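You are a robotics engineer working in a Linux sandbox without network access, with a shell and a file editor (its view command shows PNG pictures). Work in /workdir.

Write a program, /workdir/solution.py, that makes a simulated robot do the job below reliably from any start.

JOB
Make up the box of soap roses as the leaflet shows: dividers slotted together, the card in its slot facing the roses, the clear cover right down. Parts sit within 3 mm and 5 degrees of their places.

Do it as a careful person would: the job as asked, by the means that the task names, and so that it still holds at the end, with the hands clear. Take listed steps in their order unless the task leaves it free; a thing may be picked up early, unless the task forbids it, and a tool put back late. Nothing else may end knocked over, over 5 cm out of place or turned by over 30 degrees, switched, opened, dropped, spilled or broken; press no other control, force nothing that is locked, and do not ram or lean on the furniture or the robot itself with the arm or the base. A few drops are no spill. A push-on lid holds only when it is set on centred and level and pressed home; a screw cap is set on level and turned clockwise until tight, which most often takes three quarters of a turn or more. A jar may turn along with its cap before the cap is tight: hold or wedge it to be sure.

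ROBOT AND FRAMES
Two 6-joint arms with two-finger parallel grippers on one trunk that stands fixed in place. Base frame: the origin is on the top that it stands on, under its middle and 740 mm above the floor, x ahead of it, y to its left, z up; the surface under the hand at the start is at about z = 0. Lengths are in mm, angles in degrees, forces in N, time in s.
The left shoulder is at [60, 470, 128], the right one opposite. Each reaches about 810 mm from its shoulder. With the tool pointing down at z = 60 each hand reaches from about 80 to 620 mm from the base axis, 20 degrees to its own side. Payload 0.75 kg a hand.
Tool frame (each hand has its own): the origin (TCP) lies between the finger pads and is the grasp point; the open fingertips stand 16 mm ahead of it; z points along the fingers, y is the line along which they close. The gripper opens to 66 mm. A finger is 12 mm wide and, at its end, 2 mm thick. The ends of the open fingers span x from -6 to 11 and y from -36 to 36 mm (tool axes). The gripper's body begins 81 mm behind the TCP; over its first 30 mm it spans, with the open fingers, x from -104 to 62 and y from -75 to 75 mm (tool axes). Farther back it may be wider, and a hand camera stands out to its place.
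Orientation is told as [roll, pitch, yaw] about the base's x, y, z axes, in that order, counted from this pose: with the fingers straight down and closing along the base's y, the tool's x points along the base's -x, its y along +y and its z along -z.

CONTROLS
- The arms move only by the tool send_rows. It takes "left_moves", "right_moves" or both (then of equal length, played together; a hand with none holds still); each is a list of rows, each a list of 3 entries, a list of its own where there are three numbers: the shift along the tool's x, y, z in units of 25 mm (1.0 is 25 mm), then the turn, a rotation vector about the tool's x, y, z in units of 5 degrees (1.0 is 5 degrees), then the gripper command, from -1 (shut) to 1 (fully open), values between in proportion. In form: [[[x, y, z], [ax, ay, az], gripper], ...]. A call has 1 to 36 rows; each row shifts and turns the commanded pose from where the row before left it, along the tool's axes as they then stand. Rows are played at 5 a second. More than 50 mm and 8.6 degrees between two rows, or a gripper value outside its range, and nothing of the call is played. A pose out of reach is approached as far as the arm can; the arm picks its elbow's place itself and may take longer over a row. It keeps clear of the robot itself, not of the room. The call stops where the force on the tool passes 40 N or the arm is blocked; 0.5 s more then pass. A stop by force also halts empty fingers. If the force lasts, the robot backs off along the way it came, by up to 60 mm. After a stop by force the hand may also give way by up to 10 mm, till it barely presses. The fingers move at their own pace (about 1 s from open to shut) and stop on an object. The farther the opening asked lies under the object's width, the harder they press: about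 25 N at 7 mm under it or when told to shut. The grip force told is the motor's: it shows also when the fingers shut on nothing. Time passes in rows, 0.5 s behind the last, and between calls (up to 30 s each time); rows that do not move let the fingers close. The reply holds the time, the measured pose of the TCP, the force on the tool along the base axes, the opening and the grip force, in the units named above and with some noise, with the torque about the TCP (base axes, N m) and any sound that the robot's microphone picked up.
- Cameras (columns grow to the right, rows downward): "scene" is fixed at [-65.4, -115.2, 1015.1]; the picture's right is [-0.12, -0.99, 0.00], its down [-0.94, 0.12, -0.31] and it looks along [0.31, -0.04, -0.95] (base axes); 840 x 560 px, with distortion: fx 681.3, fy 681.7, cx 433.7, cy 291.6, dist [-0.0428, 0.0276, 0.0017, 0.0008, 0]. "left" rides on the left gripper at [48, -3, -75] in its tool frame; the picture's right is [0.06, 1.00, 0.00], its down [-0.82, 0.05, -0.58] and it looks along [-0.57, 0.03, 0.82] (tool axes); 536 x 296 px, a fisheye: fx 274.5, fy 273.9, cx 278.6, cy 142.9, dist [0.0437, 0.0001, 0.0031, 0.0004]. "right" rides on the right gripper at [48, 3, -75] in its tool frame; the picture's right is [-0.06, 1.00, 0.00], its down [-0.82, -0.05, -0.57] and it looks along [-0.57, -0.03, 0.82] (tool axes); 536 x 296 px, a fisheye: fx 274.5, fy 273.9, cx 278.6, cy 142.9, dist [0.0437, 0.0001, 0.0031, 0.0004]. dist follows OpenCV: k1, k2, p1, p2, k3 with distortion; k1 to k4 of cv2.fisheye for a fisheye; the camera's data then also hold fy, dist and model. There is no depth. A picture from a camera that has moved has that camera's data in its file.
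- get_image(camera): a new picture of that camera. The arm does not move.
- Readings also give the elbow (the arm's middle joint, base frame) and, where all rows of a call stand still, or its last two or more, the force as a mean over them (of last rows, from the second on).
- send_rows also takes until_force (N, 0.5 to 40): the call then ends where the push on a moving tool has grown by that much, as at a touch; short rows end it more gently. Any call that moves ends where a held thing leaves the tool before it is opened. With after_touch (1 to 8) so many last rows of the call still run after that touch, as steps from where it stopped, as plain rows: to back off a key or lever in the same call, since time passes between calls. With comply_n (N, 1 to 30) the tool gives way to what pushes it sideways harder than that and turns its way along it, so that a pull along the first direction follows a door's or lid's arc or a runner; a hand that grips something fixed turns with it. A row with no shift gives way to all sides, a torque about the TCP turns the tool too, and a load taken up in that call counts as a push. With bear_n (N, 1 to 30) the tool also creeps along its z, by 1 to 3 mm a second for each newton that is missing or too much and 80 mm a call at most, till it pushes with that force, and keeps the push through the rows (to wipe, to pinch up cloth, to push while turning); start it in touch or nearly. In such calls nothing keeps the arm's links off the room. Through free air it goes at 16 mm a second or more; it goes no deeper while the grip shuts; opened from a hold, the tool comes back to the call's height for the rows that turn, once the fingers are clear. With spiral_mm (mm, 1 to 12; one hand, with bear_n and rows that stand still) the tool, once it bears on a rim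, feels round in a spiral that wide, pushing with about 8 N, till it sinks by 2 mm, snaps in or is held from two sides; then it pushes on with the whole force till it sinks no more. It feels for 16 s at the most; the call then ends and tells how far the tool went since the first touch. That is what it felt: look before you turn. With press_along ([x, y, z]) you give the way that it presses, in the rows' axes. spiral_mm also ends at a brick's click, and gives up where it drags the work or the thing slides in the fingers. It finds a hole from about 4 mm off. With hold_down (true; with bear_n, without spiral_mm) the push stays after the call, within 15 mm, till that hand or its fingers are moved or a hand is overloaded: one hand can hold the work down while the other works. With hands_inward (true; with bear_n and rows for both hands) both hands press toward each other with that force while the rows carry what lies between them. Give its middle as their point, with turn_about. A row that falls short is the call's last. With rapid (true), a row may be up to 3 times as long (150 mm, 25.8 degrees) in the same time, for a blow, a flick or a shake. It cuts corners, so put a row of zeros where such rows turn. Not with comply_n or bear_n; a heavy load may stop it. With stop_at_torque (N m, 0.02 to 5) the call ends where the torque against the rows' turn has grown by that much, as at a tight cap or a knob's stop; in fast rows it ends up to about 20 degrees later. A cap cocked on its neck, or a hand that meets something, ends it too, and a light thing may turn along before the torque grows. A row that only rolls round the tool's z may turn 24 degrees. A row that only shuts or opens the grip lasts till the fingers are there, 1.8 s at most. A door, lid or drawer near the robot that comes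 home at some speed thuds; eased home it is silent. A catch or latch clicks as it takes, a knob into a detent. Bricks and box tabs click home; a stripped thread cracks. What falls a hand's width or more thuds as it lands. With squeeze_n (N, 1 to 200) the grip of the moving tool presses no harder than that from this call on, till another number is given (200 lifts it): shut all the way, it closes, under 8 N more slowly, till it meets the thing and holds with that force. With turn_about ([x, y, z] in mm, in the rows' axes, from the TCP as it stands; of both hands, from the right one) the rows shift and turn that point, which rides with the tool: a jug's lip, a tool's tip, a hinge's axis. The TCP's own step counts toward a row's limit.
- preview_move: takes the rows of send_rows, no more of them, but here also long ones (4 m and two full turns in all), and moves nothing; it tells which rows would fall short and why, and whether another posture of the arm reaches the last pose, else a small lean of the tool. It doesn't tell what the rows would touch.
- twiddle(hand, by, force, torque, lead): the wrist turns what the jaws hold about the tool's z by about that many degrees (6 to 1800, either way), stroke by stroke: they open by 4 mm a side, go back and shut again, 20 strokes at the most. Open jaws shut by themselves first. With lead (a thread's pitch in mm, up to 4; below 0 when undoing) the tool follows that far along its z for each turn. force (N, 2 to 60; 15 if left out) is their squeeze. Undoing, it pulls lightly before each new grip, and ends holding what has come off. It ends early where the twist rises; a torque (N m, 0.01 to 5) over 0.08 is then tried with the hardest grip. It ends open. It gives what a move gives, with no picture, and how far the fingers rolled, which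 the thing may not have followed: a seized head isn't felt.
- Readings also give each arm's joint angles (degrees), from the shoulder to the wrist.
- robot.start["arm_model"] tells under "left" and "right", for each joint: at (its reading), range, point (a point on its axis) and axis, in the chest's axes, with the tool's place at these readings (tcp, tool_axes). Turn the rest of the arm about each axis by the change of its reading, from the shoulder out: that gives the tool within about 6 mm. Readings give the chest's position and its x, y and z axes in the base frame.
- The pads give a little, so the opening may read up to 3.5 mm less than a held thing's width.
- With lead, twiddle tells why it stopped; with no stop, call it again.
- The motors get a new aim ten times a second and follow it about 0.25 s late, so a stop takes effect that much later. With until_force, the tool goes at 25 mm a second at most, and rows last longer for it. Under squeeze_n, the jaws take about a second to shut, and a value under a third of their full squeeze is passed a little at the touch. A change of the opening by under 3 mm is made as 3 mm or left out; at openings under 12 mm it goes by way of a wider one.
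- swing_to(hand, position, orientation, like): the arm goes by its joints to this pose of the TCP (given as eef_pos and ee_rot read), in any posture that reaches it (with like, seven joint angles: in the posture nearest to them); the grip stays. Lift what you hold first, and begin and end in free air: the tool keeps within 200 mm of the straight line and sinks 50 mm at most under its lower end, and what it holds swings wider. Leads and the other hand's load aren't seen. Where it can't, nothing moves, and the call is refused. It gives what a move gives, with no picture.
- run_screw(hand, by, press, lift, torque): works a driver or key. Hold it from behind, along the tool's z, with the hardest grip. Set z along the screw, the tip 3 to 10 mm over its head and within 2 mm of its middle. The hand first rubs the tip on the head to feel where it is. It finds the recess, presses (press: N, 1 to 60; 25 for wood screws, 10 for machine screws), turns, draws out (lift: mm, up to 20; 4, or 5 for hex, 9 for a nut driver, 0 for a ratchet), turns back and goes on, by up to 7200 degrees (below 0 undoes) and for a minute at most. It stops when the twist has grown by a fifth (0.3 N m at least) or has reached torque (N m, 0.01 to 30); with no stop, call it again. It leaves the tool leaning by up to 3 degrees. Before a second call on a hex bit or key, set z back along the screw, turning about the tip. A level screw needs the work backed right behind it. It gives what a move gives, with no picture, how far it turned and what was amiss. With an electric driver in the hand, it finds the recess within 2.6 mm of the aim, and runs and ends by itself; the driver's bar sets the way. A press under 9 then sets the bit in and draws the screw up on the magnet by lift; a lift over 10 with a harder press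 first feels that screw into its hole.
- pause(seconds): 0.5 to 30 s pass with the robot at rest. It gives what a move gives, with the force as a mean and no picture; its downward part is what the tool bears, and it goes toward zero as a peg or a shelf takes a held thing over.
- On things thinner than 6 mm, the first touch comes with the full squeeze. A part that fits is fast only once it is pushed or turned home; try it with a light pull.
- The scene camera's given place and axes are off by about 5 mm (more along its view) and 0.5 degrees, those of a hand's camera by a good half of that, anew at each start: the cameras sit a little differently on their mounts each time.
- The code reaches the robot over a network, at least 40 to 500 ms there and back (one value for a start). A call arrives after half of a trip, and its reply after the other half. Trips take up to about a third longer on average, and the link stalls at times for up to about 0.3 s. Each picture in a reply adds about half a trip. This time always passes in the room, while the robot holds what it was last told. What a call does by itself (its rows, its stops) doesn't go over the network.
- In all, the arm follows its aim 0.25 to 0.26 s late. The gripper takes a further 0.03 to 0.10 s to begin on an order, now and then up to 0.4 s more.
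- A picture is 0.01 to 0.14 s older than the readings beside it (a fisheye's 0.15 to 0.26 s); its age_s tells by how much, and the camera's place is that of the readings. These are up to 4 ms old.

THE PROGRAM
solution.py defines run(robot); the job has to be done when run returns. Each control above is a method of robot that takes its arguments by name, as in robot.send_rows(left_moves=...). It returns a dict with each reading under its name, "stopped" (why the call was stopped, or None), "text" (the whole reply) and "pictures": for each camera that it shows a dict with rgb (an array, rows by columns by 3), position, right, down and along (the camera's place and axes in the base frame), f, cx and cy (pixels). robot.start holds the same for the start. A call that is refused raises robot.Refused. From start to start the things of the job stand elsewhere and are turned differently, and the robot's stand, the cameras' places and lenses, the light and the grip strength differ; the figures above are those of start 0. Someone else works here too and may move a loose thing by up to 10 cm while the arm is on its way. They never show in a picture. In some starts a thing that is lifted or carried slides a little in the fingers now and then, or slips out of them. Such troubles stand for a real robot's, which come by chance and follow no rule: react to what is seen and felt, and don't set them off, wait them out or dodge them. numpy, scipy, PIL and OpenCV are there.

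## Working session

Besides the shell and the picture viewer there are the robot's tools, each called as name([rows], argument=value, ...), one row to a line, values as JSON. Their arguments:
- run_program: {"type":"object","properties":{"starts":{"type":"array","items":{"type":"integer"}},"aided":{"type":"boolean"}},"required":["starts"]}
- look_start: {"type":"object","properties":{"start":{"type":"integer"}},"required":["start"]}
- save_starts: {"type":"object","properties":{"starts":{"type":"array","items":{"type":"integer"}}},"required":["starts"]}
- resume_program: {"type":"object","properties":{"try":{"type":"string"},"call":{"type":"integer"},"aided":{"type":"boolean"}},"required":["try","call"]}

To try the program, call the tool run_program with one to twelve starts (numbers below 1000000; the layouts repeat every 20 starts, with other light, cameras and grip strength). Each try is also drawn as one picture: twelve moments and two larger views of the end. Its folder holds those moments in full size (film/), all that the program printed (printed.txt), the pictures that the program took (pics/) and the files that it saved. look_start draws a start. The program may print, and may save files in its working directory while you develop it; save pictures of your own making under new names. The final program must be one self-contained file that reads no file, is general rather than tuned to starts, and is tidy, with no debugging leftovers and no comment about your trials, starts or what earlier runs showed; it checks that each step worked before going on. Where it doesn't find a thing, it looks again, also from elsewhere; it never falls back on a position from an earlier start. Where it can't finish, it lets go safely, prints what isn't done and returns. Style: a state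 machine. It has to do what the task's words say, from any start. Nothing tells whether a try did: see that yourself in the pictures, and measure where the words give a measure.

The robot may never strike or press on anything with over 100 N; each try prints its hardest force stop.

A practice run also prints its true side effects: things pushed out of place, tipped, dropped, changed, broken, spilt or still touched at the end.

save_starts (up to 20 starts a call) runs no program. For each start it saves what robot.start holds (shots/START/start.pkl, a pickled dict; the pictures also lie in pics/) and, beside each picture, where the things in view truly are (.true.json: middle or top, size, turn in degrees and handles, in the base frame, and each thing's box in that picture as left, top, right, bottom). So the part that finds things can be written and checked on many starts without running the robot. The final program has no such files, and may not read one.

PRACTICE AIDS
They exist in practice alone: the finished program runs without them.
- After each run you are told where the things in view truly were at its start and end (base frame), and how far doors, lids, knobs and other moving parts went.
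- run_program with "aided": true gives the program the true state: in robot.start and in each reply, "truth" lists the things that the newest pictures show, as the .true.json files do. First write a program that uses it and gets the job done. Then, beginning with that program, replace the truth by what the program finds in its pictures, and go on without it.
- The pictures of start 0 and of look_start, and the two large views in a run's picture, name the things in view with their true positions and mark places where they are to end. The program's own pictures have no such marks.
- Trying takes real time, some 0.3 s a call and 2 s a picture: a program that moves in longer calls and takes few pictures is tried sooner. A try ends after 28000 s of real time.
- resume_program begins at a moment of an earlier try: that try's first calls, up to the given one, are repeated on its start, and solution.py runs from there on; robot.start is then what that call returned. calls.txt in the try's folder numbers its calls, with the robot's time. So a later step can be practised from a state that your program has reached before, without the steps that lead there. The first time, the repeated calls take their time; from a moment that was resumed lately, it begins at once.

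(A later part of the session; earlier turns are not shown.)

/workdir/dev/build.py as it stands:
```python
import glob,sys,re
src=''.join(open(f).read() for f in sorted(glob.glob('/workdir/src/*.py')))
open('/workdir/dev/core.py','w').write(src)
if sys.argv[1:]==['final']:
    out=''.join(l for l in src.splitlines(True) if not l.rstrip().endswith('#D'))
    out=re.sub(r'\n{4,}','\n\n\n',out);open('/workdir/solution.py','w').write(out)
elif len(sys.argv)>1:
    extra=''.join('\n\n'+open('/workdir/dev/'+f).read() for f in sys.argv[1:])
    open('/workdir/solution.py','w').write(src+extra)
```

```bash
cd /workdir && export OMP_NUM_THREADS=1 OPENBLAS_NUM_THREADS=1 && python dev/build.py final && python dev/lint.py; wc solution.py; sed -n 1,460p solution.py
```

```text
undefined set()
no such attr set()
unused {'__add__'}
long []
 2007 11416 94819 solution.py
"""Makes up the box of soap roses: dividers, card, roses and cover, in the leaflet's order.

The arms' readings are off by degrees, so every hand-camera picture is fitted to edge models of
the fingers and the parts. One Kalman filter holds the arms' errors and the parts' poses.
Lengths are in mm and angles in degrees; a pose is a 4 x 4 matrix.
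"""
import collections
import contextlib
import copy
import itertools
from dataclasses import dataclass

import cv2
import numpy as np
from scipy.ndimage import map_coordinates

HANDS = ("left", "right")
OTHER = {"left": "right", "right": "left"}


class Trouble(Exception):
    """A step did not work out as planned."""


class OutOfReach(Trouble):
    """An arm cannot get to where it is wanted."""


class Lost(Trouble):
    """A thing is not where it should be."""

    def __init__(self, name):
        super().__init__(f"the {name} is not where it should be")
        self.name = name


# ---------------------------------------------------------------- poses

def pose(shift=(0, 0, 0), turn=(0, 0, 0)):
    T = np.eye(4)
    T[:3, :3] = cv2.Rodrigues(np.radians(np.array(turn, float)))[0]
    T[:3, 3] = shift
    return T


def pose6(v):
    return pose(v[:3], v[3:6])


def turn(x=0.0, y=0.0, z=0.0):
    return pose(turn=(0, 0, z)) @ pose(turn=(0, y, 0)) @ pose(turn=(x, 0, 0))


def inverse(T):
    U = np.eye(4)
    U[:3, :3] = T[:3, :3].T
    U[:3, 3] = -T[:3, :3].T @ T[:3, 3]
    return U


def apply(T, points):
    return np.asarray(points, float) @ T[:3, :3].T + T[:3, 3]


def rotation_vector(R):
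    v = np.array([R[2, 1] - R[1, 2], R[0, 2] - R[2, 0], R[1, 0] - R[0, 1]]) / 2
    sine, cosine = np.linalg.norm(v), (R[0, 0] + R[1, 1] + R[2, 2] - 1) / 2
    if cosine < -0.99:
        return np.degrees(cv2.Rodrigues(np.ascontiguousarray(R[:3, :3]))[0].ravel())
    return np.degrees(v * np.arctan2(sine, cosine) / max(sine, 1e-12))


def twist(T):
    return np.r_[T[:3, 3], rotation_vector(T)]


def difference(A, B):
    """The shift and the turn, along the base axes, that take pose B to pose A."""
    return np.r_[A[:3, 3] - B[:3, 3], rotation_vector(A[:3, :3] @ B[:3, :3].T)]


def between(A, B, share):
    d = difference(B, A) * share
    T = pose(turn=d[3:]) @ A
    T[:3, 3] = A[:3, 3] + d[:3]
    return T


def raised(T, height):
    return pose((0, 0, height)) @ T


def heading(T):
    return np.degrees(np.arctan2(T[1, 0], T[0, 0]))


def wrap(angle, period=360.0):
    return (angle + period / 2) % period - period / 2


def unit(v):
    return v / np.maximum(np.linalg.norm(v, axis=-1, keepdims=True), 1e-12)


def norm(v):
    return np.linalg.norm(v, axis=-1)


def lattice(*axes):
    return np.stack(np.meshgrid(*axes, indexing="ij"), -1).reshape(-1, len(axes)).astype(float)


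def circle(radius, z, count=12):
    angles = np.arange(count) * 2 * np.pi / count
    return np.c_[radius * np.cos(angles), radius * np.sin(angles), np.full(count, z)]


DOWN = np.diag([-1.0, 1.0, -1.0, 1.0])


def tool_pose(position, yaw=0.0, lean=0.0):
    """The tool pointing down, its camera looking towards yaw, leant so that it points ahead."""
    return pose(position) @ turn(y=-lean, z=yaw) @ DOWN


def read_pose(reply, hand):
    return pose(reply[hand + "_eef_pos"]) @ turn(*reply[hand + "_ee_rot"]) @ DOWN


def frame_of(origin, axes):
    u, _, v = np.linalg.svd(np.transpose(axes))
    T = pose(origin)
    T[:3, :3] = u @ v
    return T


def camera_pose(data):
    return frame_of(data["position"], [data["right"], data["down"], data["along"]])


class Chain:
    """An arm's six joints as the robot describes them."""
    JOINTS = [0, 1, 3, 4, 5, 6]

    def __init__(self, start, hand):
        model = start["arm_model"][hand]
        chest = frame_of(start["chest position"], start["chest axes"])
        self.zero = np.array(model["at"])[self.JOINTS]
        self.limits = np.array(model["range"])[self.JOINTS]
        self.points = apply(chest, np.array(model["point"])[self.JOINTS])
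        self.axes = unit(np.array(model["axis"])[self.JOINTS] @ chest[:3, :3].T)
        self.tool = chest @ frame_of(model["tcp"], model["tool_axes"])
        self.shoulder = self.points[1]
        self.mount = inverse(read_pose(start, hand)) @ camera_pose(start["pictures"][hand])

    def frames(self, q):
        """The tool's pose, and each joint's axis and a point on it."""
        T, axes, points = np.eye(4), np.empty((6, 3)), np.empty((6, 3))
        for j, angle in enumerate(q - self.zero):
            axes[j] = T[:3, :3] @ self.axes[j]
            points[j] = T[:3, :3] @ self.points[j] + T[:3, 3]
            step = pose(turn=self.axes[j] * angle)
            step[:3, 3] = self.points[j] - step[:3, :3] @ self.points[j]
            T = T @ step
        return T @ self.tool, axes, points

    def forward(self, q):
        return self.frames(q)[0]

    def jacobian(self, q):
        T, axes, points = self.frames(q)
        return T, np.r_[np.radians(np.cross(axes, T[:3, 3] - points)).T, axes.T]

    def solve(self, T, q):
        """The joint angles near q that give the pose T, or None."""
        q = np.array(q, float)
        for _ in range(25):
            now, J = self.jacobian(q)
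            error = difference(T, now)
            if np.abs(error).max() < 2e-3:
                return q
            step = np.linalg.solve(J.T @ J + 1e-4 * np.eye(6), J.T @ error)
            q += step * min(1.0, 20 / np.abs(step).max())
        return None

    def reach(self, T):
        """The joint angles that give the pose T with the elbow up, or None."""
        q = self.zero.copy()
        for j, vector in ((0, lambda U: U[:3, 3] - self.shoulder), (5, lambda U: U[:3, 0])):
            now, axes, _ = self.frames(q)
            a, b = (np.cross(axes[j], vector(U)) for U in (now, T))
            q[j] += np.degrees(np.arctan2(np.cross(a, b) @ axes[j], a @ b))
        q = self.solve(T, q)
        return None if q is None else wrap(q)

    def leverage(self, q):
        """The hand's lever about each joint, in units of the forearm's length."""
        T, axes, points = self.frames(q)
        arms = apply(T, (0, 0, -90)) - points
        return (arms[:, 0] * axes[:, 1] - arms[:, 1] * axes[:, 0]) / 300


# ---------------------------------------------------------------- the things and their shapes

class Shape:
    """Boxes that make up a thing, and sample points on the edges that may show as its outline."""
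    roughness = 0.0

    def __init__(self, colour):
        self.colour = colour
        self.boxes, self.colours = np.empty((0, 6)), np.empty(0, "U6")
        self.points, self.tangents, self.tints = np.empty((0, 3)), np.empty((0, 3)), np.empty(0, "U6")

    def box(self, a, b, colour=None):
        self.boxes = np.vstack([self.boxes, np.r_[np.minimum(a, b), np.maximum(a, b)]])
        self.colours = np.append(self.colours, colour or self.colour)

    def edge(self, a, b, step=4.0, colour=None):
        a, b = np.array(a, float), np.array(b, float)
        count = max(1, round(norm(b - a) / step))
        shares = (np.arange(count) + 0.5) / count
        self.points = np.vstack([self.points, a + shares[:, None] * (b - a)])
        self.tangents = np.vstack([self.tangents, np.tile(unit(b - a), (count, 1))])
        self.tints = np.append(self.tints, [colour or self.colour] * count)

    def ring(self, x, front, back, z, step=4.0, colour=None):
        corners = [(-x, front, z), (x, front, z), (x, back, z), (-x, back, z)]
        for a, b in zip(corners, corners[1:] + corners[:1]):
            self.edge(a, b, step, colour)

    def samples(self, eye):
        return self.points, self.tangents, self.tints

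    def refine(self, points):
        """Where sample points truly lie."""
        return points

    def hit(self, eye, rays, through="clear"):
        """For each ray, the distance to the first box that it meets, and that box's colour."""
        solid = self.colours != through
        boxes, colours = self.boxes[solid], self.colours[solid]
        with np.errstate(divide="ignore", invalid="ignore"):
            a, b = (boxes[:, :3] - eye) / rays[:, None], (boxes[:, 3:] - eye) / rays[:, None]
        enter, leave = np.minimum(a, b).max(2), np.maximum(a, b).min(2)
        enter[(enter > leave) | (enter < 0)] = np.inf
        return enter.min(1), colours[enter.argmin(1)]

    def distance(self, points):
        """How far each point is from the thing; below 0 inside it."""
        out = np.maximum(self.boxes[:, :3] - points[:, None], points[:, None] - self.boxes[:, 3:])
        return (norm(np.maximum(out, 0)) + np.minimum(out.max(2), 0)).min(1)

    def underside(self):
        low, high = self.boxes[:, :3].min(0), self.boxes[:, 3:].max(0)
        return lattice(np.linspace(low[0], high[0], 9), np.linspace(low[1], high[1], 5), [low[2]])


class Rose:
    """A rose's petals show as a ball, which is flat on top and flares a little under that."""
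    middle, radius, roughness = np.array([0.0, 0.0, 27.0]), 23.1, 1.6
    rises = (-0.6, -0.3, -0.1, 0.1, 0.35, 0.5, 0.7, 0.8, 0.9)
    bulges = {"pink": (0.3, -0.6, -0.1, 0.5, 1.2, 0.3, -1.2, -2.3, -3.8),
              "purple": (0.1, -0.8, -0.9, -0.3, 0.4, -0.3, -1.2, -2.2, -4.0)}

    def __init__(self, colour):
        self.colour = colour

    def refine(self, points):
        outward = unit(points - self.middle)
        return points + outward * np.interp(outward[:, 2:], self.rises, self.bulges[self.colour])

    def samples(self, eye):
        sight = self.middle - eye
        sine = min(self.radius / norm(sight), 0.99)
        outward = circle(1, 0, 60) @ np.linalg.svd(sight[None])[2][[1, 2, 0]]
        points = self.middle + self.radius * (np.sqrt(1 - sine ** 2) * outward - sine * unit(sight))
        return points, np.cross(unit(sight), outward), np.full(len(points), self.colour)

    def hit(self, eye, rays):
        sight = self.middle - eye
        along = rays @ sight
        inside = self.radius ** 2 - sight @ sight + along ** 2
        distance = np.where((inside > -1e-6) & (along > 0), along - np.sqrt(np.abs(inside)), np.inf)
        return distance, np.full(len(rays), self.colour)

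    def distance(self, points):
        return norm(points - (0, 0, 24)) - self.radius

    def underside(self):
        return circle(18, 0)


# The board's axes: from the middle of the long divider's clips, x along them, y towards the leaflet.
BOARD_TOP, BOARD_LOW, BOARD_HIGH = 9.0, np.array([-330, -240]), np.array([330, 30])
LEAFLET_FOOT, LEAFLET_SLOPE = 47.0, 0.36
TALLEST = 105.0

# The tray's axes: x along its length, y towards the card's pocket, z up from its foot.
INNER, FRONT, BACK, MIDDLE, POCKET = 94.0, -66.0, 60.0, -3.0, 64.0
FLOOR, LEDGE, RIM, PITCH = 10.5, 10.0, 36.0, 63.0
COVER_TOP = 68.8


def tray_shape():
    s = Shape("black")
    s.box((-INNER, FRONT, 1), (INNER, BACK, FLOOR), "cream")
    s.box((-102, -74, 0), (102, 74, LEDGE))
    for x, y, height in ((95.7, 67.8, RIM), (97.0, 69.1, RIM - 4)):
        s.ring(x, -y, y, height)
        for side, face in ((-1, FRONT), (1, BACK)):
            s.box((-x, face, 0), (x, side * y, height))
            s.box((side * INNER, -y, 0), (side * x, y, height))
    for corner in itertools.product((-x, x), (-y, y)):
        s.edge((*corner, LEDGE + 2), (*corner, RIM - 5))
    for height in (FLOOR, RIM):
        s.ring(INNER, FRONT, BACK, height)
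    for height in (0, LEDGE):
        s.ring(102, -74, 74, height, 6.0)
    guides = [((side * INNER, MIDDLE, 0), (-side, 0, 0)) for side in (-1, 1)]
    guides += [((side * PITCH / 2, y, 0), (0, way, 0)) for side in (-1, 1) for y, way in ((FRONT, 1), (BACK, -1))]
    for foot, inward in guides:
        out, across = np.array(inward) * 4.0, np.cross(inward, (0, 0, 1))
        low, high = np.array([0, 0, FLOOR]), np.array([0, 0, RIM - 8])
        for side in (-1, 1):
            a, b = foot + across * side * 1.5, foot + across * side * 4.8
            s.box(a + low, b + out + high + (0, 0, 3))
            s.edge(a + out + low, b + out + low)
            for p in (a, b):
                s.edge(p + low + out * 0.3, p + out + low, 2.0)
                s.edge(p + out + low, p + out + high, 3.0)
    return s


def plate_shape(colour, length, thickness, height, notches=()):
    """An upright plate along x, with its foot at z = 0; notches are (x, z0, z1)."""
    s = Shape(colour)
    s.length, s.height = length, height
    x, y = length / 2, thickness / 2
    cuts = [-x] + [n[0] + side * 1.4 for n in notches for side in (-1, 1)] + [x]
    for i, (x0, x1) in enumerate(zip(cuts, cuts[1:])):
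        if i % 2:
            _, z0, z1 = notches[i // 2]
            s.box((x0, -y, 0 if z0 else z1), (x1, y, z0 if z0 else height))
            for xe, ye in itertools.product((x0, x1), (-y, y)):
                s.edge((xe, ye, z0 + 3), (xe, ye, z1 - 4), 3.0)
            continue
        s.box((x0, -y, 0), (x1, y, height))
        for ye, z in itertools.product((-y, y), (0, height)):
            s.edge((x0 + 3, ye, z), (x1 - 3, ye, z), 3.0)
    for xe in (-x, x):
        for ye in (-y, y):
            s.edge((xe, ye, 3), (xe, ye, height - 1), 2.0)
        s.edge((xe, -0.3, height), (xe, 0.3, height), 0.2)
    return s


def card_shape():
    """The card's outline is lost against the leaflet, but the red dot on its face is not."""
    s = plate_shape("white", 72, 1, 58)
    dot, outward = np.array([0, -0.55, 23]), circle(1, 0, 48)[:, [0, 2, 1]]
    for corner in 5.7 * outward[1:12]:
        s.box(dot - corner, dot + corner + (0, 0.05, 0), "red")
    for a, b in zip(outward, np.roll(outward, 1, 0)):
        s.edge(dot + 5.5 * a, dot + 5.5 * b, colour="red")
    return s


def cover_shape():
    """The clear cover shows by its ribbon, which runs over the top and down both ends, and by its gilt rim."""
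    s = Shape("red")
    x, y, top, band, s.length = 100.15, 5.9, COVER_TOP, (-0.4, 4.4), 200
    s.box((-100, -72, 0), (100, 72, top), "clear")
    s.box((-x, -y, top - 0.2), (x, y, top))
    s.box((-37, -17, top), (37, 17, 87), "other")
    for z in band:
        s.ring(100.1, -72.1, 72.1, z, 7.0, "gold")
    for end in (-1, 1):
        s.box((end * 100.1, -72.1, band[0]), (end * 100, 72.1, band[1]), "gold")
        s.box((-100.1, end * 72.1, band[0]), (100.1, end * 72, band[1]), "gold")
        s.box((end * x, -y, 0), (end * (x - 0.2), y, top))
        s.edge((end * x, 2 - y, top), (end * x, y - 2, top), 1.5)
        for side in (-y, y):
            s.edge((end * 39, side, top), (end * (x - 2), side, top), 2.5)
            s.edge((end * x, side, 4), (end * x, side, top - 2), 3.0)
    return s


def cells(*places):
    return [pose((column * PITCH, MIDDLE + row * 32, FLOOR)) for column, row in places]


# The leaflet's steps: each kind of part, its shape, and its seats in the tray's frame.
STEPS = {
    "long divider": (plate_shape("gold", 187, 2, 28, [(side * PITCH / 2, 14, 28) for side in (-1, 1)]),
                     [pose((0, MIDDLE, FLOOR))]),
    "short divider": (plate_shape("gold", 125, 2, 28, [(0, 0, 14)]),
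                      [pose((side * PITCH / 2, MIDDLE, FLOOR), (0, 0, 90)) for side in (-1, 1)]),
    "card": (card_shape(), [pose((0, POCKET, FLOOR))]),
    "pink rose": (Rose("pink"), cells((-1, 1), (1, 1), (0, -1))),
    "purple rose": (Rose("purple"), cells((0, 1), (-1, -1), (1, -1))),
    "cover": (cover_shape(), [pose((0, 0, LEDGE))]),
}
KIND = {f"{kind} {i + 1}" if len(seats) > 1 else kind: kind
        for kind, (_, seats) in STEPS.items() for i in range(len(seats))}
SHAPES = {"tray": tray_shape(), **{name: STEPS[kind][0] for name, kind in KIND.items()}}


# ---------------------------------------------------------------- the hand's shape

FINGER_TIP = np.array([2.6, 0.0, 16.0])
FULL_OPENING = 66.0

# Convex pieces of one finger, with y counted from its inner face.
FINGER_PIECES = (
    [(7.7, 0, 16), (-2.5, 0, 16), (7.7, 1.7, 16), (-2.5, 1.7, 16),
     (17, 4.5, -30.6), (-19.3, 4.7, -30.6), (17, 21.6, -30.6), (-19.3, 21.6, -30.6)],
    [(-19.3, 4.7, -30.6), (-30, 7.7, -60), (-30, 30, -60), (5, 7.7, -62), (5, 30, -62), (10, 21, -30.6)],
    [(23.6, 6, -43), (23.6, 19.5, -43), (25, 23, -50), (24, 24.5, -57), (24, 7, -57), (17, 21.6, -31),
     (12, 26, -60), (12, 7, -60)],
    [(22, 7, -58), (22, 23, -58), (22, 27, -74), (22, 8, -74), (0, 27, -70), (0, 8, -70)])
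FINGER_SKIN = np.vstack([np.linspace(FINGER_PIECES[0][:4], FINGER_PIECES[0][4:], 18).reshape(-1, 3),
                         *FINGER_PIECES[1:]])
BODY_SKIN = np.vstack([lattice(np.linspace(-110, 68, 9), np.linspace(-81, 81, 8), [-75]),
                       lattice([-110, 68], [-81, 0, 81], [-130]), lattice([48, 70], [-24, 0, 24], [-58])])


def hand_points(opening):
    finger = FINGER_SKIN + (0, opening / 2, 0)
    return np.vstack([finger, finger * (1, -1, 1), BODY_SKIN])


def hand_shape():
    """Boxes round a nearly shut hand, as it hides things from the other hand's camera."""
    s = Shape("other")
    s.box((-7, -8, 4), (11, 8, 18))
    s.box((-13, -15, -12), (15, 15, 4))
    s.box((-30, -30, -81), (28, 30, -12))
    s.box((-104, -75, -200), (62, 75, -75))
    return s


HAND_SHAPE = hand_shape()


def finger_edges(opening):
    """Points on the fingers' straight outline edges, their tangents, and the way into the finger."""
    lines = (((5.6, 0.1, 16), (-0.4, 0.1, 16), 5, (0, 1, 0)),
             ((-4.3, 0.63, 10.7), (-25.2, 6.4, -47.3), 24, (0, 1, 0)),
             ((8.2, 2.85, 13.2), (15.2, 17.6, -21.3), 16, (-1, 0, 0)))
    points, tangents, inward = [], [], []
    for side, (a, b, count, into) in itertools.product((-1, 1), lines):
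        mirror = np.array([1, side, 1])
        points.append((np.linspace(a, b, count) + (0, opening / 2, 0)) * mirror)
        tangents.append(np.tile(unit(np.subtract(b, a)) * mirror, (count, 1)))
        inward.append(np.tile(into * mirror, (count, 1)))
    return np.vstack(points), np.vstack(tangents), np.vstack(inward)


# ---------------------------------------------------------------- pictures
```

```bash
cd /workdir && sed -n 460,1000p solution.py
```

```text
def ramp(value, zero, one):
    return np.clip((value - zero) / (one - zero), 0, 1).astype(np.float32)


def spread(image, width):
    return cv2.dilate(image, np.ones((width, width), np.uint8))


def narrow(image, width):
    """How far the image rises above its surroundings in places narrower than the width."""
    return cv2.morphologyEx(image, cv2.MORPH_TOPHAT, np.ones((width, width), np.uint8))


class Picture:
    """A hand camera's picture with its fisheye model and the arm's readings at that time."""

    def __init__(self, data, hand, joints, opening):
        self.hand, self.joints, self.opening = hand, np.array(joints), opening
        self.rgb = np.asarray(data["rgb"], np.float32)
        self.size = np.array(self.rgb.shape[1::-1])
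        self.focal = np.array([data["f"], data["fy"]])
        self.centre = np.array([data["cx"], data["cy"]])
        self.dist = np.asarray(data["dist"], float)
        self.camera = None
        self.free = None
        red, green, blue = np.moveaxis(self.rgb, 2, 0)
        self.level = np.percentile(red[:len(red) // 3], 70)
        logs = np.log(cv2.GaussianBlur(self.rgb, (0, 0), 0.7) + 8)
        warm, yellow = logs[..., 0] - logs[..., 1], logs[..., 1] - logs[..., 2]
        bright, pale = logs[..., 0] - np.log(self.level + 8), logs[..., 1:].mean(2)
        woody = (np.abs(warm - 0.3) < 0.15) & (np.abs(yellow - 0.42) < 0.22) & (bright > -0.7)
        wood = np.median(yellow[woody]) if woody.sum() > 2000 else 0.42
        glare, cool = ramp(self.rgb.min(2), 170, 230), (green + 2 * blue) / 3
        self.dazzle = glare - narrow(glare, 7)
        self.channels = {"dark": [-red], "black": [0.6 * blue - red], "white": [cool + narrow(-cool, 3)],
                         "gold": [green - np.exp(wood) * blue + 0.35 * self.gleam(green, 13),
                                  0.2 * self.level * narrow(glare, 13)],
                         "red": [red - 1.25 * green, 0.3 * (red - 1.25 * (green - self.gleam(blue, 41)))]}
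        self.masks = {
            "gold": ramp(yellow - wood, 0.17, 0.3) * ramp(warm - 0.6 * yellow, 0.05, -0.05),
            "pink": ramp(warm, 0.16, 0.26) * ramp(warm, 1.1, 0.95) * ramp(yellow, 0.1, 0.0)
            * ramp(warm + yellow, 0.02, 0.12),
            "purple": ramp(yellow, -0.3, -0.45) * ramp(warm + yellow, 0.02, -0.1),
            "red": ramp(warm, 0.65, 0.9) * ramp(warm + yellow, 0.5, 0.7),
            "white": ramp(pale - cv2.GaussianBlur(pale, (0, 0), 16), -0.02, 0.06) * ramp(yellow / wood, 0.85, 0.7)}
        paper = spread(self.masks["white"], 7) * (spread(self.masks["red"], 9) < 0.8)
        self.masks["ink"] = ramp(narrow(warm - yellow, 15), 0.07, 0.16) * paper
        self.masks["script"] = spread(self.masks["ink"], 3)
        self.channels.update({colour: [self.masks[colour] * self.level] for colour in ("pink", "purple")})

    def gleam(self, channel, width):
        """How much brighter than their surroundings narrow things are; a sheen takes their colour away."""
        return np.maximum(narrow(channel, width) - 0.15 * self.level, 0)

    def stretch(self, angle):
        return 1 + angle ** 2 * np.polyval(self.dist[::-1], angle ** 2)

    def project(self, points):
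        radius = norm(points[..., :2]) + 1e-9
        angle = np.arctan2(radius, points[..., 2])
        scale = np.minimum(angle, 1.6) * self.stretch(np.minimum(angle, 1.6)) / radius
        return points[..., :2] * scale[..., None] * self.focal + self.centre

    def rays(self, pixels):
        flat = (np.asarray(pixels, float) - self.centre) / self.focal
        radius = norm(flat) + 1e-9
        angle = radius
        for _ in range(5):
            angle = radius / self.stretch(angle)
        return np.concatenate([flat * (np.sin(angle) / radius)[..., None], np.cos(angle)[..., None]], -1)

    def inside(self, pixels, margin=3):
        return ((pixels >= margin) & (pixels <= self.size - 1 - margin)).all(-1)

    def clear(self, pixels):
        """Which pixels lie in the picture and off the hand's own fingers."""
        column, row = np.moveaxis(np.clip(np.rint(pixels), 0, self.size - 1).astype(int), -1, 0)
        return self.inside(pixels) & self.free[row, column]

    def dazzled(self, pixels):
        """Which pixels lie in a broad glare."""
        return map_coordinates(self.dazzle, pixels.T[::-1], order=1, mode="nearest") > 0.5

    def mask_fingers(self, mount, margin):
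        mask = np.zeros(self.rgb.shape[:2], np.uint8)
        for side, piece in itertools.product((-1, 1), FINGER_PIECES):
            corners = (np.array(piece) + (0, self.opening / 2, 0)) * (1, side, 1)
            filled = np.linspace(corners[:, None], corners[None], 5).reshape(-1, 3)
            pixels = np.rint(self.project(apply(inverse(mount), filled))).astype(np.int32)
            cv2.fillConvexPoly(mask, cv2.convexHull(pixels), 1)
        disc = cv2.getStructuringElement(cv2.MORPH_ELLIPSE, (2 * margin + 1,) * 2)
        self.free = cv2.dilate(mask, disc) == 0

    def pixels(self, points):
        """Where points of the base frame show."""
        return self.project(apply(inverse(self.camera), points))

    def on_plane(self, pixels, z):
        rays = self.rays(pixels) @ self.camera[:3, :3].T
        return self.camera[:3, 3] + rays * ((z - self.camera[2, 3]) / np.minimum(rays[..., 2:], -1e-3))

    def sample(self, points, image=None):
        """The image's values at points of the base frame, and which of these are in sight."""
        pixels = self.pixels(points)
        image = self.rgb if image is None else image
        grid = pixels.astype(np.float32).reshape(-1, pixels.shape[-2], 2)
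        values = cv2.remap(image, grid, None, cv2.INTER_LINEAR, borderMode=cv2.BORDER_REPLICATE)
        return values.reshape(pixels.shape[:-1] + image.shape[2:]), self.clear(pixels)

    def find_edges(self, colour, pixels, normals, reach):
        """Along each normal, which points out of the thing: the offset and the size of the best step."""
        span = np.ceil(np.max(reach)) + 2
        steps = np.arange(-span, span + 0.1, 0.5)
        line = pixels[:, None] + normals[:, None] * steps[:, None]
        along = normals[:, None, ::-1] * (1, -1)
        spots = np.stack([line - along, line, line + along])
        profiles = np.array([map_coordinates(channel, [spots[..., 1], spots[..., 0]], order=1, mode="nearest").mean(0)
                             for channel in self.channels[colour]])
        drop, steps = (profiles[..., :-4] - profiles[..., 4:]).max(0), steps[2:-2]
        before, here, after = drop[:, :-2], drop[:, 1:-1], drop[:, 2:]
        share = steps[1:-1] / np.reshape(reach, (-1, 1))
        peaks = (here >= before) & (here >= after) & (np.abs(share) <= 1)
        merit = np.where(peaks, here * np.exp(-0.4 * share ** 2), 0)
        at = np.arange(len(pixels)), merit.argmax(1)
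        bend = np.minimum(before[at] - 2 * here[at] + after[at], -1e-6)
        offset = steps[1:-1][at[1]] + 0.25 * np.clip((before[at] - after[at]) / bend, -1, 1)
        return offset, np.where(merit[at] > 0, here[at], 0) / self.level


# ---------------------------------------------------------------- the filter

ARM_SIGMA = np.r_[3, 1.5, 2, 4, 4, 3,                  # joint offsets
                  0, 0.4, 0.4, 0.4, 0.4, 0,            # sag of each joint
                  2.2, 1.8, 3.5, 0.25, 0.25, 0.25,     # camera mount
                  4, 4, 2, 0.6, 0.6, 0]                # foot of the arm
ARM_DRIFT = 0.015
JOINT_NOISE = np.array([0.04, 0.04, 0.04, 0.06, 0.06, 0.06])
STANDING = np.array([1, 1, 0.003, 0.002, 0.002, 0.6])
LEAST_STEP = {"dark": 0.13, "black": 0.04, "gold": 0.05, "white": 0.08, "red": 0.08,
              "pink": 0.3, "purple": 0.3}


class Fit:
    """How well a thing's outline matched: counts of all its points, of those that fix its x, and its y."""

    def __init__(self, expected=np.zeros(3), matched=np.zeros(3)):
        self.expected, self.matched = expected, matched
        self.merit = matched[0] / (expected[0] + 20)

    def __add__(self, other):
        return Fit(self.expected + other.expected, self.matched + other.matched)

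    @property
    def there(self):
        """Whether the thing is there; None if too little of it shows to tell."""
        if self.expected[0] < 20:
            return None
        if (self.matched > self.expected * (0.5, 0.3, 0.3) + (3, -3, -3)).all():
            return True
        return False if self.matched[0] < 0.3 * self.expected[0] else None


class World:
    """Joint offsets, sag and camera mount of both arms, and the poses of the parts, in one filter."""

    def __init__(self, chains):
        self.chains = chains
        sizes = [(hand, len(ARM_SIGMA)) for hand in HANDS] + [(name, 6) for name in SHAPES]
        sizes += [(hand + " play", 6) for hand in HANDS]
        ends = np.cumsum([size for _, size in sizes])
        self.slots = {name: np.arange(end - size, end) for (name, size), end in zip(sizes, ends)}
        self.x, self.P = np.zeros(ends[-1]), np.zeros((ends[-1], ends[-1]))
        self.joints = {hand: chains[hand].zero for hand in HANDS}
        self.anchors, self.holders = {}, {}
        self.fixtures = set()       # the dividers that are in, whose outlines count as the tray's
        for hand in HANDS:
            self.reset(hand, ARM_SIGMA)
            self.reset(hand + " play", JOINT_NOISE)

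    def clone(self):
        twin = copy.copy(self)
        for name in ("x", "P", "joints", "anchors", "holders"):
            setattr(twin, name, copy.copy(getattr(self, name)))
        return twin

    def adopt(self, twin):
        vars(self).update(vars(twin))

    def reset(self, name, sigma):
        i = self.slots[name]
        self.x[i], self.P[i, :], self.P[:, i] = 0, 0, 0
        self.loosen(name, sigma)

    def loosen(self, name, sigma):
        """Allows for an unseen change; a part that is held turns about the fingertips."""
        i, change = self.slots[name][:len(sigma)], np.diag(sigma).astype(float)
        if self.holders.get(name) in HANDS:
            change[:3, 3:] = np.cross(apply(inverse(self.anchors[name]), FINGER_TIP), np.radians(change[3:, 3:])).T
        self.P[np.ix_(i, i)] += change @ change.T

    def sigma(self, name):
        return np.sqrt(np.abs(np.diag(self.P)[self.slots[name]]))

    def read(self, hand, T, rough):
        """Takes the joint angles from the tool's pose as read, which is told more finely than they are."""
        solved = self.chains[hand].solve(T, rough)
        self.moved(hand, rough if solved is None or np.abs(solved - rough).max() > 2 else solved)

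    def moved(self, hand, joints):
        travel = np.abs(joints - self.joints[hand])
        self.loosen(hand, ARM_DRIFT * np.sqrt(travel + travel.mean()))
        kept, play = np.exp(-travel / 0.5), self.slots[hand + " play"]
        self.x[play] *= kept
        self.P[play, :] *= kept[:, None]
        self.P[:, play] *= kept
        self.loosen(hand + " play", JOINT_NOISE * np.sqrt(1 - kept ** 2))
        self.joints[hand] = joints

    def put(self, name, T, sigma, holder=None):
        """Sets a part's pose in the frame of what it rides with."""
        self.anchors[name], self.holders[name] = T, holder
        self.reset(name, sigma)

    def forget(self, name):
        self.anchors.pop(name, None)
        self.holders.pop(name, None)
        self.fixtures.discard(name)

    def joint_error(self, hand, q, x=None):
        x = self.x if x is None else x
        arm = x[self.slots[hand]]
        return arm[:6] + arm[6:12] * self.chains[hand].leverage(q) + x[self.slots[hand + " play"]]

    def foot(self, hand, x=None):
        x = self.x if x is None else x
        shoulder = pose(self.chains[hand].shoulder)
        return shoulder @ pose6(x[self.slots[hand][18:]]) @ inverse(shoulder)

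    def tool(self, hand, x=None, q=None):
        q = self.joints[hand] if q is None else q
        return self.foot(hand, x) @ self.chains[hand].forward(q + self.joint_error(hand, q, x))

    def readings_for(self, hand, T, near=None):
        """The joint readings at which the tool truly has the pose T, or None."""
        chain, T = self.chains[hand], inverse(self.foot(hand)) @ T
        q = chain.reach(T) if near is None else chain.solve(T, near)
        return None if q is None else q - self.joint_error(hand, q - self.x[self.slots[hand][:6]])

    def mount(self, hand, x=None):
        x = self.x if x is None else x
        return self.chains[hand].mount @ pose6(x[self.slots[hand][12:18]])

    def grip(self, name, x=None):
        x = self.x if x is None else x
        return self.anchors[name] @ pose6(x[self.slots[name]])

    def frame(self, holder, x=None):
        """The pose of what a part rides with: a hand, the tray, or the table (None)."""
        return np.eye(4) if not holder else self.tool(holder, x) if holder in HANDS else self.grip(holder, x)

    def pose(self, name):
        return self.frame(self.holders[name]) @ self.grip(name)

    def in_camera(self, hand, names, x):
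        """The poses of the named parts (None: the hand's own tool) in that hand's camera frame."""
        frames = {h: self.frame(h, x) for h in {hand} | {self.holders[name] for name in names if name}}
        camera = inverse(frames[hand] @ self.mount(hand, x))
        return {name: camera @ frames[self.holders[name]] @ self.grip(name, x) if name
                else camera @ frames[hand] for name in names}

    def register(self, picture):
        hand = picture.hand
        picture.camera = self.tool(hand, q=picture.joints) @ self.mount(hand)
        picture.mask_fingers(self.mount(hand), 3 if self.sigma(hand)[12:15].max() < 1 else 12)

    def cast(self, hand, poses, rays):
        """Distance and colour name of the first known thing along rays in the camera frame."""
        depth, colours = np.full(len(rays), np.inf), np.full(len(rays), "", "U6")
        solids = [(T, SHAPES[name]) for name, T in poses.items() if name]
        camera = inverse(self.tool(hand) @ self.mount(hand))
        solids.append((camera @ self.tool(OTHER[hand]), HAND_SHAPE))
        for T, shape in solids:
            distance, colour = shape.hit(inverse(T)[:3, 3], rays @ T[:3, :3])
            nearer = distance < depth
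            depth[nearer], colours[nearer] = distance[nearer], colour[nearer]
        return depth, colours

    def outline(self, picture, name, poses):
        """The sample points that should show as the thing's outline, their outward normals, colours and worth."""
        T, eye = poses[name], inverse(poses[name])[:3, 3]
        if name:
            points, tangents, tints = SHAPES[name].samples(eye)
        else:
            points, tangents, inward = finger_edges(picture.opening)
        seen = apply(T, points)
        pixels = picture.project(seen)
        along = picture.project(apply(T, points + 0.1 * tangents)) - pixels
        normals = unit(along)[:, ::-1] * (1, -1)
        if not name:
            into = picture.project(apply(T, points + 0.1 * inward)) - pixels
            keep = picture.inside(pixels)
            normals *= -np.sign((into * normals).sum(1))[:, None]
            return points[keep], normals[keep], np.full(keep.sum(), "dark"), np.ones(keep.sum())
        keep = picture.clear(pixels) & (norm(along) * norm(seen) > 4)
        points, seen, pixels, normals, tints = (values[keep] for values in (points, seen, pixels, normals, tints))
        probes = pixels + normals * np.array([0, -0.4, 0.4, -1.6, 1.6])[:, None, None]
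        depth, colours = self.cast(picture.hand, poses, picture.rays(probes.reshape(-1, 2)))
        depth, colours = depth.reshape(5, -1), colours.reshape(5, -1)
        own = colours == tints
        keep = (depth[0] > norm(seen) - 1) & (own[1] != own[2]) & (own[1] == own[3]) & (own[2] == own[4])
        keep &= (colours != "other").all(0)
        shaded = np.isin(colours, ("cream", "pink", "purple")).any(0) & (name == "tray" and bool(self.fixtures))
        worth = np.where(shaded | (tints == "gold") & (name == "cover"), 0.25, 1)
        if "cover" in poses:    # it dims what lies behind it, and its rim may be taken for a divider
            cover, U = SHAPES["cover"], inverse(poses["cover"])
            behind = cover.hit(U[:3, 3], unit(seen) @ U[:3, :3].T, through="")[0] < norm(seen) - 3
            worth[behind] *= 0.3 if name == "cover" else 0.6
            if name in self.fixtures:
                rim = picture.project(apply(poses["cover"], cover.points[cover.tints == "gold"]))
                keep &= norm(pixels[:, None] - rim).min(1) > 9
        normals *= np.where(own[1], 1, -1)[:, None]
        return SHAPES[name].refine(points[keep]), normals[keep], tints[keep], worth[keep]

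    def fit(self, picture, thing, reach=12, guess=None):
        """Refines the filter by a thing's outline (None: the fingers') and rates the match."""
        hand, now = picture.hand, self.joints[picture.hand]
        names = [thing] + sorted(self.fixtures if thing == "tray" else ())
        self.moved(hand, picture.joints)
        prior, x = self.P, self.x.copy()
        if guess is not None:
            x[self.slots[thing]] = twist(inverse(self.anchors[thing]) @ guess)
        known = [None] + list(self.anchors)
        poses = self.in_camera(hand, known, x)
        blocks = {hand} | {self.holders[n] for n in names if n and self.holders[n]}
        blocks |= {b + " play" for b in blocks if b in HANDS} | {n for n in names if n}
        slopes = {name: np.zeros((6, len(x))) for name in names}
        for i in np.concatenate([self.slots[b] for b in blocks]):
            nudged = self.in_camera(hand, names, x + 0.01 * (np.arange(len(x)) == i))
            for name in names:
                slopes[name][:, i] = twist(inverse(poses[name]) @ nudged[name]) / 0.01
        self.register(picture)
        for limit in (reach, reach * 0.7, reach * 0.45, reach * 0.3, 2.5, 2.5):
            matches = {name: self.match(picture, name, poses, slopes[name], limit) for name in names}
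            for _ in range(3):
                H, g, total = np.zeros_like(prior), np.zeros(len(x)), Fit()
                for name, (points, normals, targets, scale, slack, counts, expected) in matches.items():
                    misses = ((targets - picture.project(apply(poses[name], points))) * normals).sum(1)
                    J = edge_slopes(picture, poses[name], points, normals) @ slopes[name]
                    weights = 1 / (1 + (misses / scale) ** 2) ** 2 / scale ** 2 / max(1, len(points) / 100)
                    H += J.T @ (J * weights[:, None])
                    g += J.T @ (weights * (misses + J @ (x - self.x)))
                    share = 1 if name == thing else 0.5
                    total += Fit(share * expected, share * counts[np.abs(misses) < slack].sum(0))
                P = np.linalg.solve(np.eye(len(x)) + prior @ H, prior)
                x = self.x + P @ g
                poses = self.in_camera(hand, known, x)
        self.x, self.P = x, (P + P.T) / 2
        self.register(picture)
        self.moved(hand, now)
        return total

    def find_mount(self, pictures):
        """Finds how a camera sits on its hand by where the open fingers show in its pictures."""
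        hand, scores = pictures[0].hand, 0
        shifts = lattice(*[np.arange(-half, half + 0.1, 0.6) for half in (7.8, 6.6, 12.6)])
        poses = self.in_camera(hand, [None], self.x)
        for picture in pictures:
            points, normals, *_ = self.outline(picture, None, poses)
            pixels = picture.project(apply(poses[None], points) - shifts[:, None]).astype(np.float32)
            soft = cv2.GaussianBlur(picture.rgb, (0, 0), 1)
            vivid = soft[..., 0] + 2 * np.ptp(soft, axis=2)     # the fingers are dark and have no colour
            outer, inner = (cv2.remap(vivid, pixels + np.float32(side * normals), None, cv2.INTER_LINEAR,
                                      borderMode=cv2.BORDER_REPLICATE) for side in (2, -2))
            scores = scores + np.clip((outer - inner) / picture.level, -0.7, 0.7).sum(1)
        place = self.slots[hand][12:15]
        self.x[place], self.P[place, place] = shifts[scores.argmax()], 0.7 ** 2
        for picture in pictures:
            self.fit(picture, None, 6)

    def choose(self, pictures, name, candidates, sigma):
        """Adopts the candidate pose whose outline suits the pictures best; returns its fits."""
        trials = []
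        for T in candidates:
            twin = self.clone()
            twin.put(name, T, sigma)
            trials.append((sum((twin.fit(picture, name, 16) for picture in pictures), Fit()), twin))
        trials.sort(key=lambda trial: -trial[0].merit)
        self.adopt(trials[0][1])
        return [fit for fit, _ in trials]

    def match(self, picture, name, poses, slopes, limit):
        """Outline points with the picture's edges next to them, how far to trust these, and their counts."""
        points, normals, tints, worth = self.outline(picture, name, poses)
        seen = apply(poses[name], points)
        pixels = picture.project(seen)
        if not len(points):
            return points, normals, pixels, np.ones(0), 1, np.zeros((0, 3)), np.zeros(3)
        roughness = SHAPES[name].roughness if name else 0
        slack = max(1.2, 1.5 * roughness * picture.focal[0] / norm(seen).mean())
        worth = worth * ((tints == "white") | ~picture.dazzled(pixels - 1.5 * normals))
        own = edge_slopes(picture, poses[name], points, normals)
        counts, J = np.c_[np.ones(len(own)), unit(own[:, :2]) ** 2] * worth[:, None], own @ slopes
        reach = np.clip(np.minimum(3 * np.sqrt(((J @ self.P) * J).sum(1)), limit), 2.2 * slack, None)
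        offsets, found = np.zeros(len(points)), np.zeros(len(points), bool)
        for colour in np.unique(tints):
            alike = tints == colour
            offsets[alike], steps = picture.find_edges(colour, pixels[alike], normals[alike], reach[alike])
            found[alike] = steps > LEAST_STEP[colour]
        targets = pixels + normals * offsets[:, None]
        scale = np.maximum(0.7, (reach - 1.5) * 0.7)
        return points[found], normals[found], targets[found], scale[found], slack, counts[found], counts.sum(0)


def edge_slopes(picture, T, points, normals):
    """How far each outline point moves along its normal for a small twist of the thing."""
    pixels = picture.project(apply(T, points))
    moves = np.stack([picture.project(apply(T, points + 0.01 * axis)) - pixels for axis in np.eye(3)], 2)
    shift = np.einsum("nk,nkj->nj", normals, moves) / 0.01
    return np.c_[shift, np.radians(np.cross(points, shift))]


# ---------------------------------------------------------------- finding things

def plan_grid(centre, half, step):
    """A square of points on a level plane."""
    u = np.arange(-half, half + step / 2, step)
    return np.stack(np.meshgrid(u, u, [0.0], indexing="ij"), -1)[:, :, 0] + centre


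def search_tray(picture, centre, half, empty):
    """The best match for the tray's dark rim: its score and its pose, which may be turned round."""
    step = 3.0
    grid = plan_grid((centre[0], centre[1], BOARD_TOP + RIM - 2), half, step)
    rgb, seen = picture.sample(grid)
    value = rgb.max(2)
    dark = np.clip((0.55 - value / np.percentile(value[seen], 70)) / 0.15, 0, 1) * seen
    dark = dark.astype(np.float32)
    rim = (cv2.dilate(dark, np.ones((3, 3), np.uint8)) - 0.55) * seen
    light = (0.35 - dark) * seen
    patch, best = plan_grid((0, 0, 0), 150, step), (-np.inf, None)
    for yaw in np.arange(0, 180, 3.0):
        local = apply(turn(z=-yaw), patch)
        out = np.maximum(np.abs(local[..., 0]) - 94, np.abs(local[..., 1]) - 66)
        score = 0
        for image, weight, area in ((rim, 2.0, np.abs(out) < 2), (light, 0.7 * empty, (out < -14) & (out > -40)),
                                    (light, 0.7 if empty else 1.0, (out > 16) & (out < 26))):
            score = score + weight * cv2.filter2D(image.astype(np.float32), -1, area / area.sum(),
                                                  borderType=cv2.BORDER_CONSTANT)
        at = np.unravel_index(score.argmax(), score.shape)
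        if score[at] > best[0]:
            best = score[at], pose((*grid[at][:2], BOARD_TOP), (0, 0, yaw))
    return best


class Pattern:
    """Groups of points of a standing thing that have a colour (weight above 0) or lack it."""

    def __init__(self, colour, height, period, groups, faces=()):
        self.colour, self.height, self.period, self.groups = colour, height, period, groups
        self.faces = faces      # of a plate: the sides along its y from which it can be told

    def worth(self, picture, places):
        """How much a picture counts for each place: a plate cannot be told edge-on."""
        sight = unit(picture.camera[:3, 3] - np.c_[places[:, :2], np.full(len(places), BOARD_TOP + self.height)])
        yaws = np.radians(places[:, 2:])
        facing = np.cos(yaws) * sight[:, 1:2] - np.sin(yaws) * sight[:, :1]
        return sum(ramp(side * facing, 0.15, 0.3) for side in self.faces) if self.faces else 1

    def rate(self, pictures, places):
        """For places (x, y, yaw), the evidence from -1 to 1; what is out of sight counts as 0."""
        cos, sin = np.cos(np.radians(places[:, 2:])), np.sin(np.radians(places[:, 2:]))
        total, worths = 0, [self.worth(picture, places) for picture in pictures]
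        for colour, weight, (x, y, z) in ((c, w, p.T) for c, w, p in self.groups):
            points = np.stack(np.broadcast_arrays(places[:, :1] + cos * x - sin * y,
                                                  places[:, 1:2] + sin * x + cos * y, BOARD_TOP + z), -1)
            samples = [picture.sample(points, picture.masks[colour]) for picture in pictures]
            voices = [seen * worth for (_, seen), worth in zip(samples, worths)]
            votes = sum((2 * values - 1) * voice for (values, _), voice in zip(samples, voices))
            total = total + weight * (votes / np.maximum(1, sum(voices))).mean(1)
        return total / sum(abs(weight) for _, weight, _ in self.groups)

    def search(self, pictures, allowed, count=1, apart=35):
        """The best places, as (rating, pose), among those whose middle is allowed."""
        seeds = np.vstack([p.on_plane(np.argwhere((p.masks[self.colour] > 0.6) & p.free)[:, ::-1],
                                      BOARD_TOP + self.height) for p in pictures])
        seeds = np.unique(np.rint(seeds[:, :2] / 5), axis=0) * 5
        seeds = seeds[allowed(seeds)]
        yaws = np.arange(0, self.period, 6.0)
        seeds = seeds[::len(seeds) * len(yaws) // 30000 + 1]
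        places = np.c_[np.repeat(seeds, len(yaws), 0), np.tile(yaws, len(seeds))]
        ratings, found = self.rate(pictures, places) if len(places) else [], []
        while len(places) and len(found) < count + 2:
            best = places[ratings.argmax()]
            for step in (2.0, 0.7):
                near = best + lattice(*[np.arange(-3, 4) * step] * 2, np.arange(-2, 3) * step)
                close = self.rate(pictures, near)
                best = near[close > close.max() - 0.01].mean(0)
            found.append((close.max(), pose((*best[:2], BOARD_TOP), (0, 0, best[2]))))
            far = norm(places[:, :2] - best[:2]) > apart
            places, ratings = places[far], ratings[far]
        return sorted(found, key=lambda hit: -hit[0])[:count]


def divider_pattern(length):
    along, end = np.linspace(-1, 1, 10) * (length / 2 - 5), length / 2
    return Pattern("gold", 17, 180, [
        ("gold", 3, lattice(along, [0], [13, 23])),
        ("gold", 1, lattice([5 - end, end - 5], [0], [7, 15, 23])),
        ("gold", -1, lattice(along[::2], [0], [-9, 38])),
        ("gold", -1.5, lattice([-end - 6, end + 6, -end - 16, end + 16], [0], [15]))], (-1, 1))


def rose_pattern(colour):
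    return Pattern(colour, 26, 1, [(colour, 2, np.r_[circle(17, 26), circle(8, 34, 6)]),
                                   (colour, -1, circle(33, 26))])


PATTERNS = {
    "long divider": divider_pattern(187),
    "short divider": divider_pattern(125),
    "card": Pattern("ink", 23, 360, [
        ("script", 1, lattice([-2, 2], [0], [21, 25])),
        ("script", 1, lattice([-16, -8, 8, 16], [0], [46])),
        ("ink", -1, np.r_[lattice([-28, -14, 14, 28], [0], [16, 24, 33]), lattice([0], [0], [8, 35])]),
        ("white", 2, np.r_[lattice([-30, -14, 14, 30], [0], [16, 25, 34]), lattice([-30, 30], [0], [44, 52])]),
        ("white", -1.5, np.r_[lattice([-44, 44], [0], [10, 28, 46]), lattice([-25, 0, 25], [0], [-9, 68])])], (-1,)),
    "pink rose": rose_pattern("pink"),
    "purple rose": rose_pattern("purple"),
    "cover": Pattern("red", COVER_TOP + 8, 180, [
        ("red", 3, lattice([-90, -75, -60, -45, 45, 60, 75, 90], [0], [COVER_TOP])),
        ("red", 1, lattice([-26, 26], [-9, 9], [COVER_TOP + 10])),
        ("red", -1, lattice([-80, -60, 60, 80], [-14, 14], [COVER_TOP])),
        ("red", -0.5, lattice([-115, 115], [0], [COVER_TOP + 3]))]),
}


# ---------------------------------------------------------------- moving an arm

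DEAD_BAND = np.array([0.2, 0.6, 0.35, 0.15, 0.15, 0.25])
FAST, GENTLE, SLOW = 36.0, 12.0, 3.0     # mm a row at the most
```

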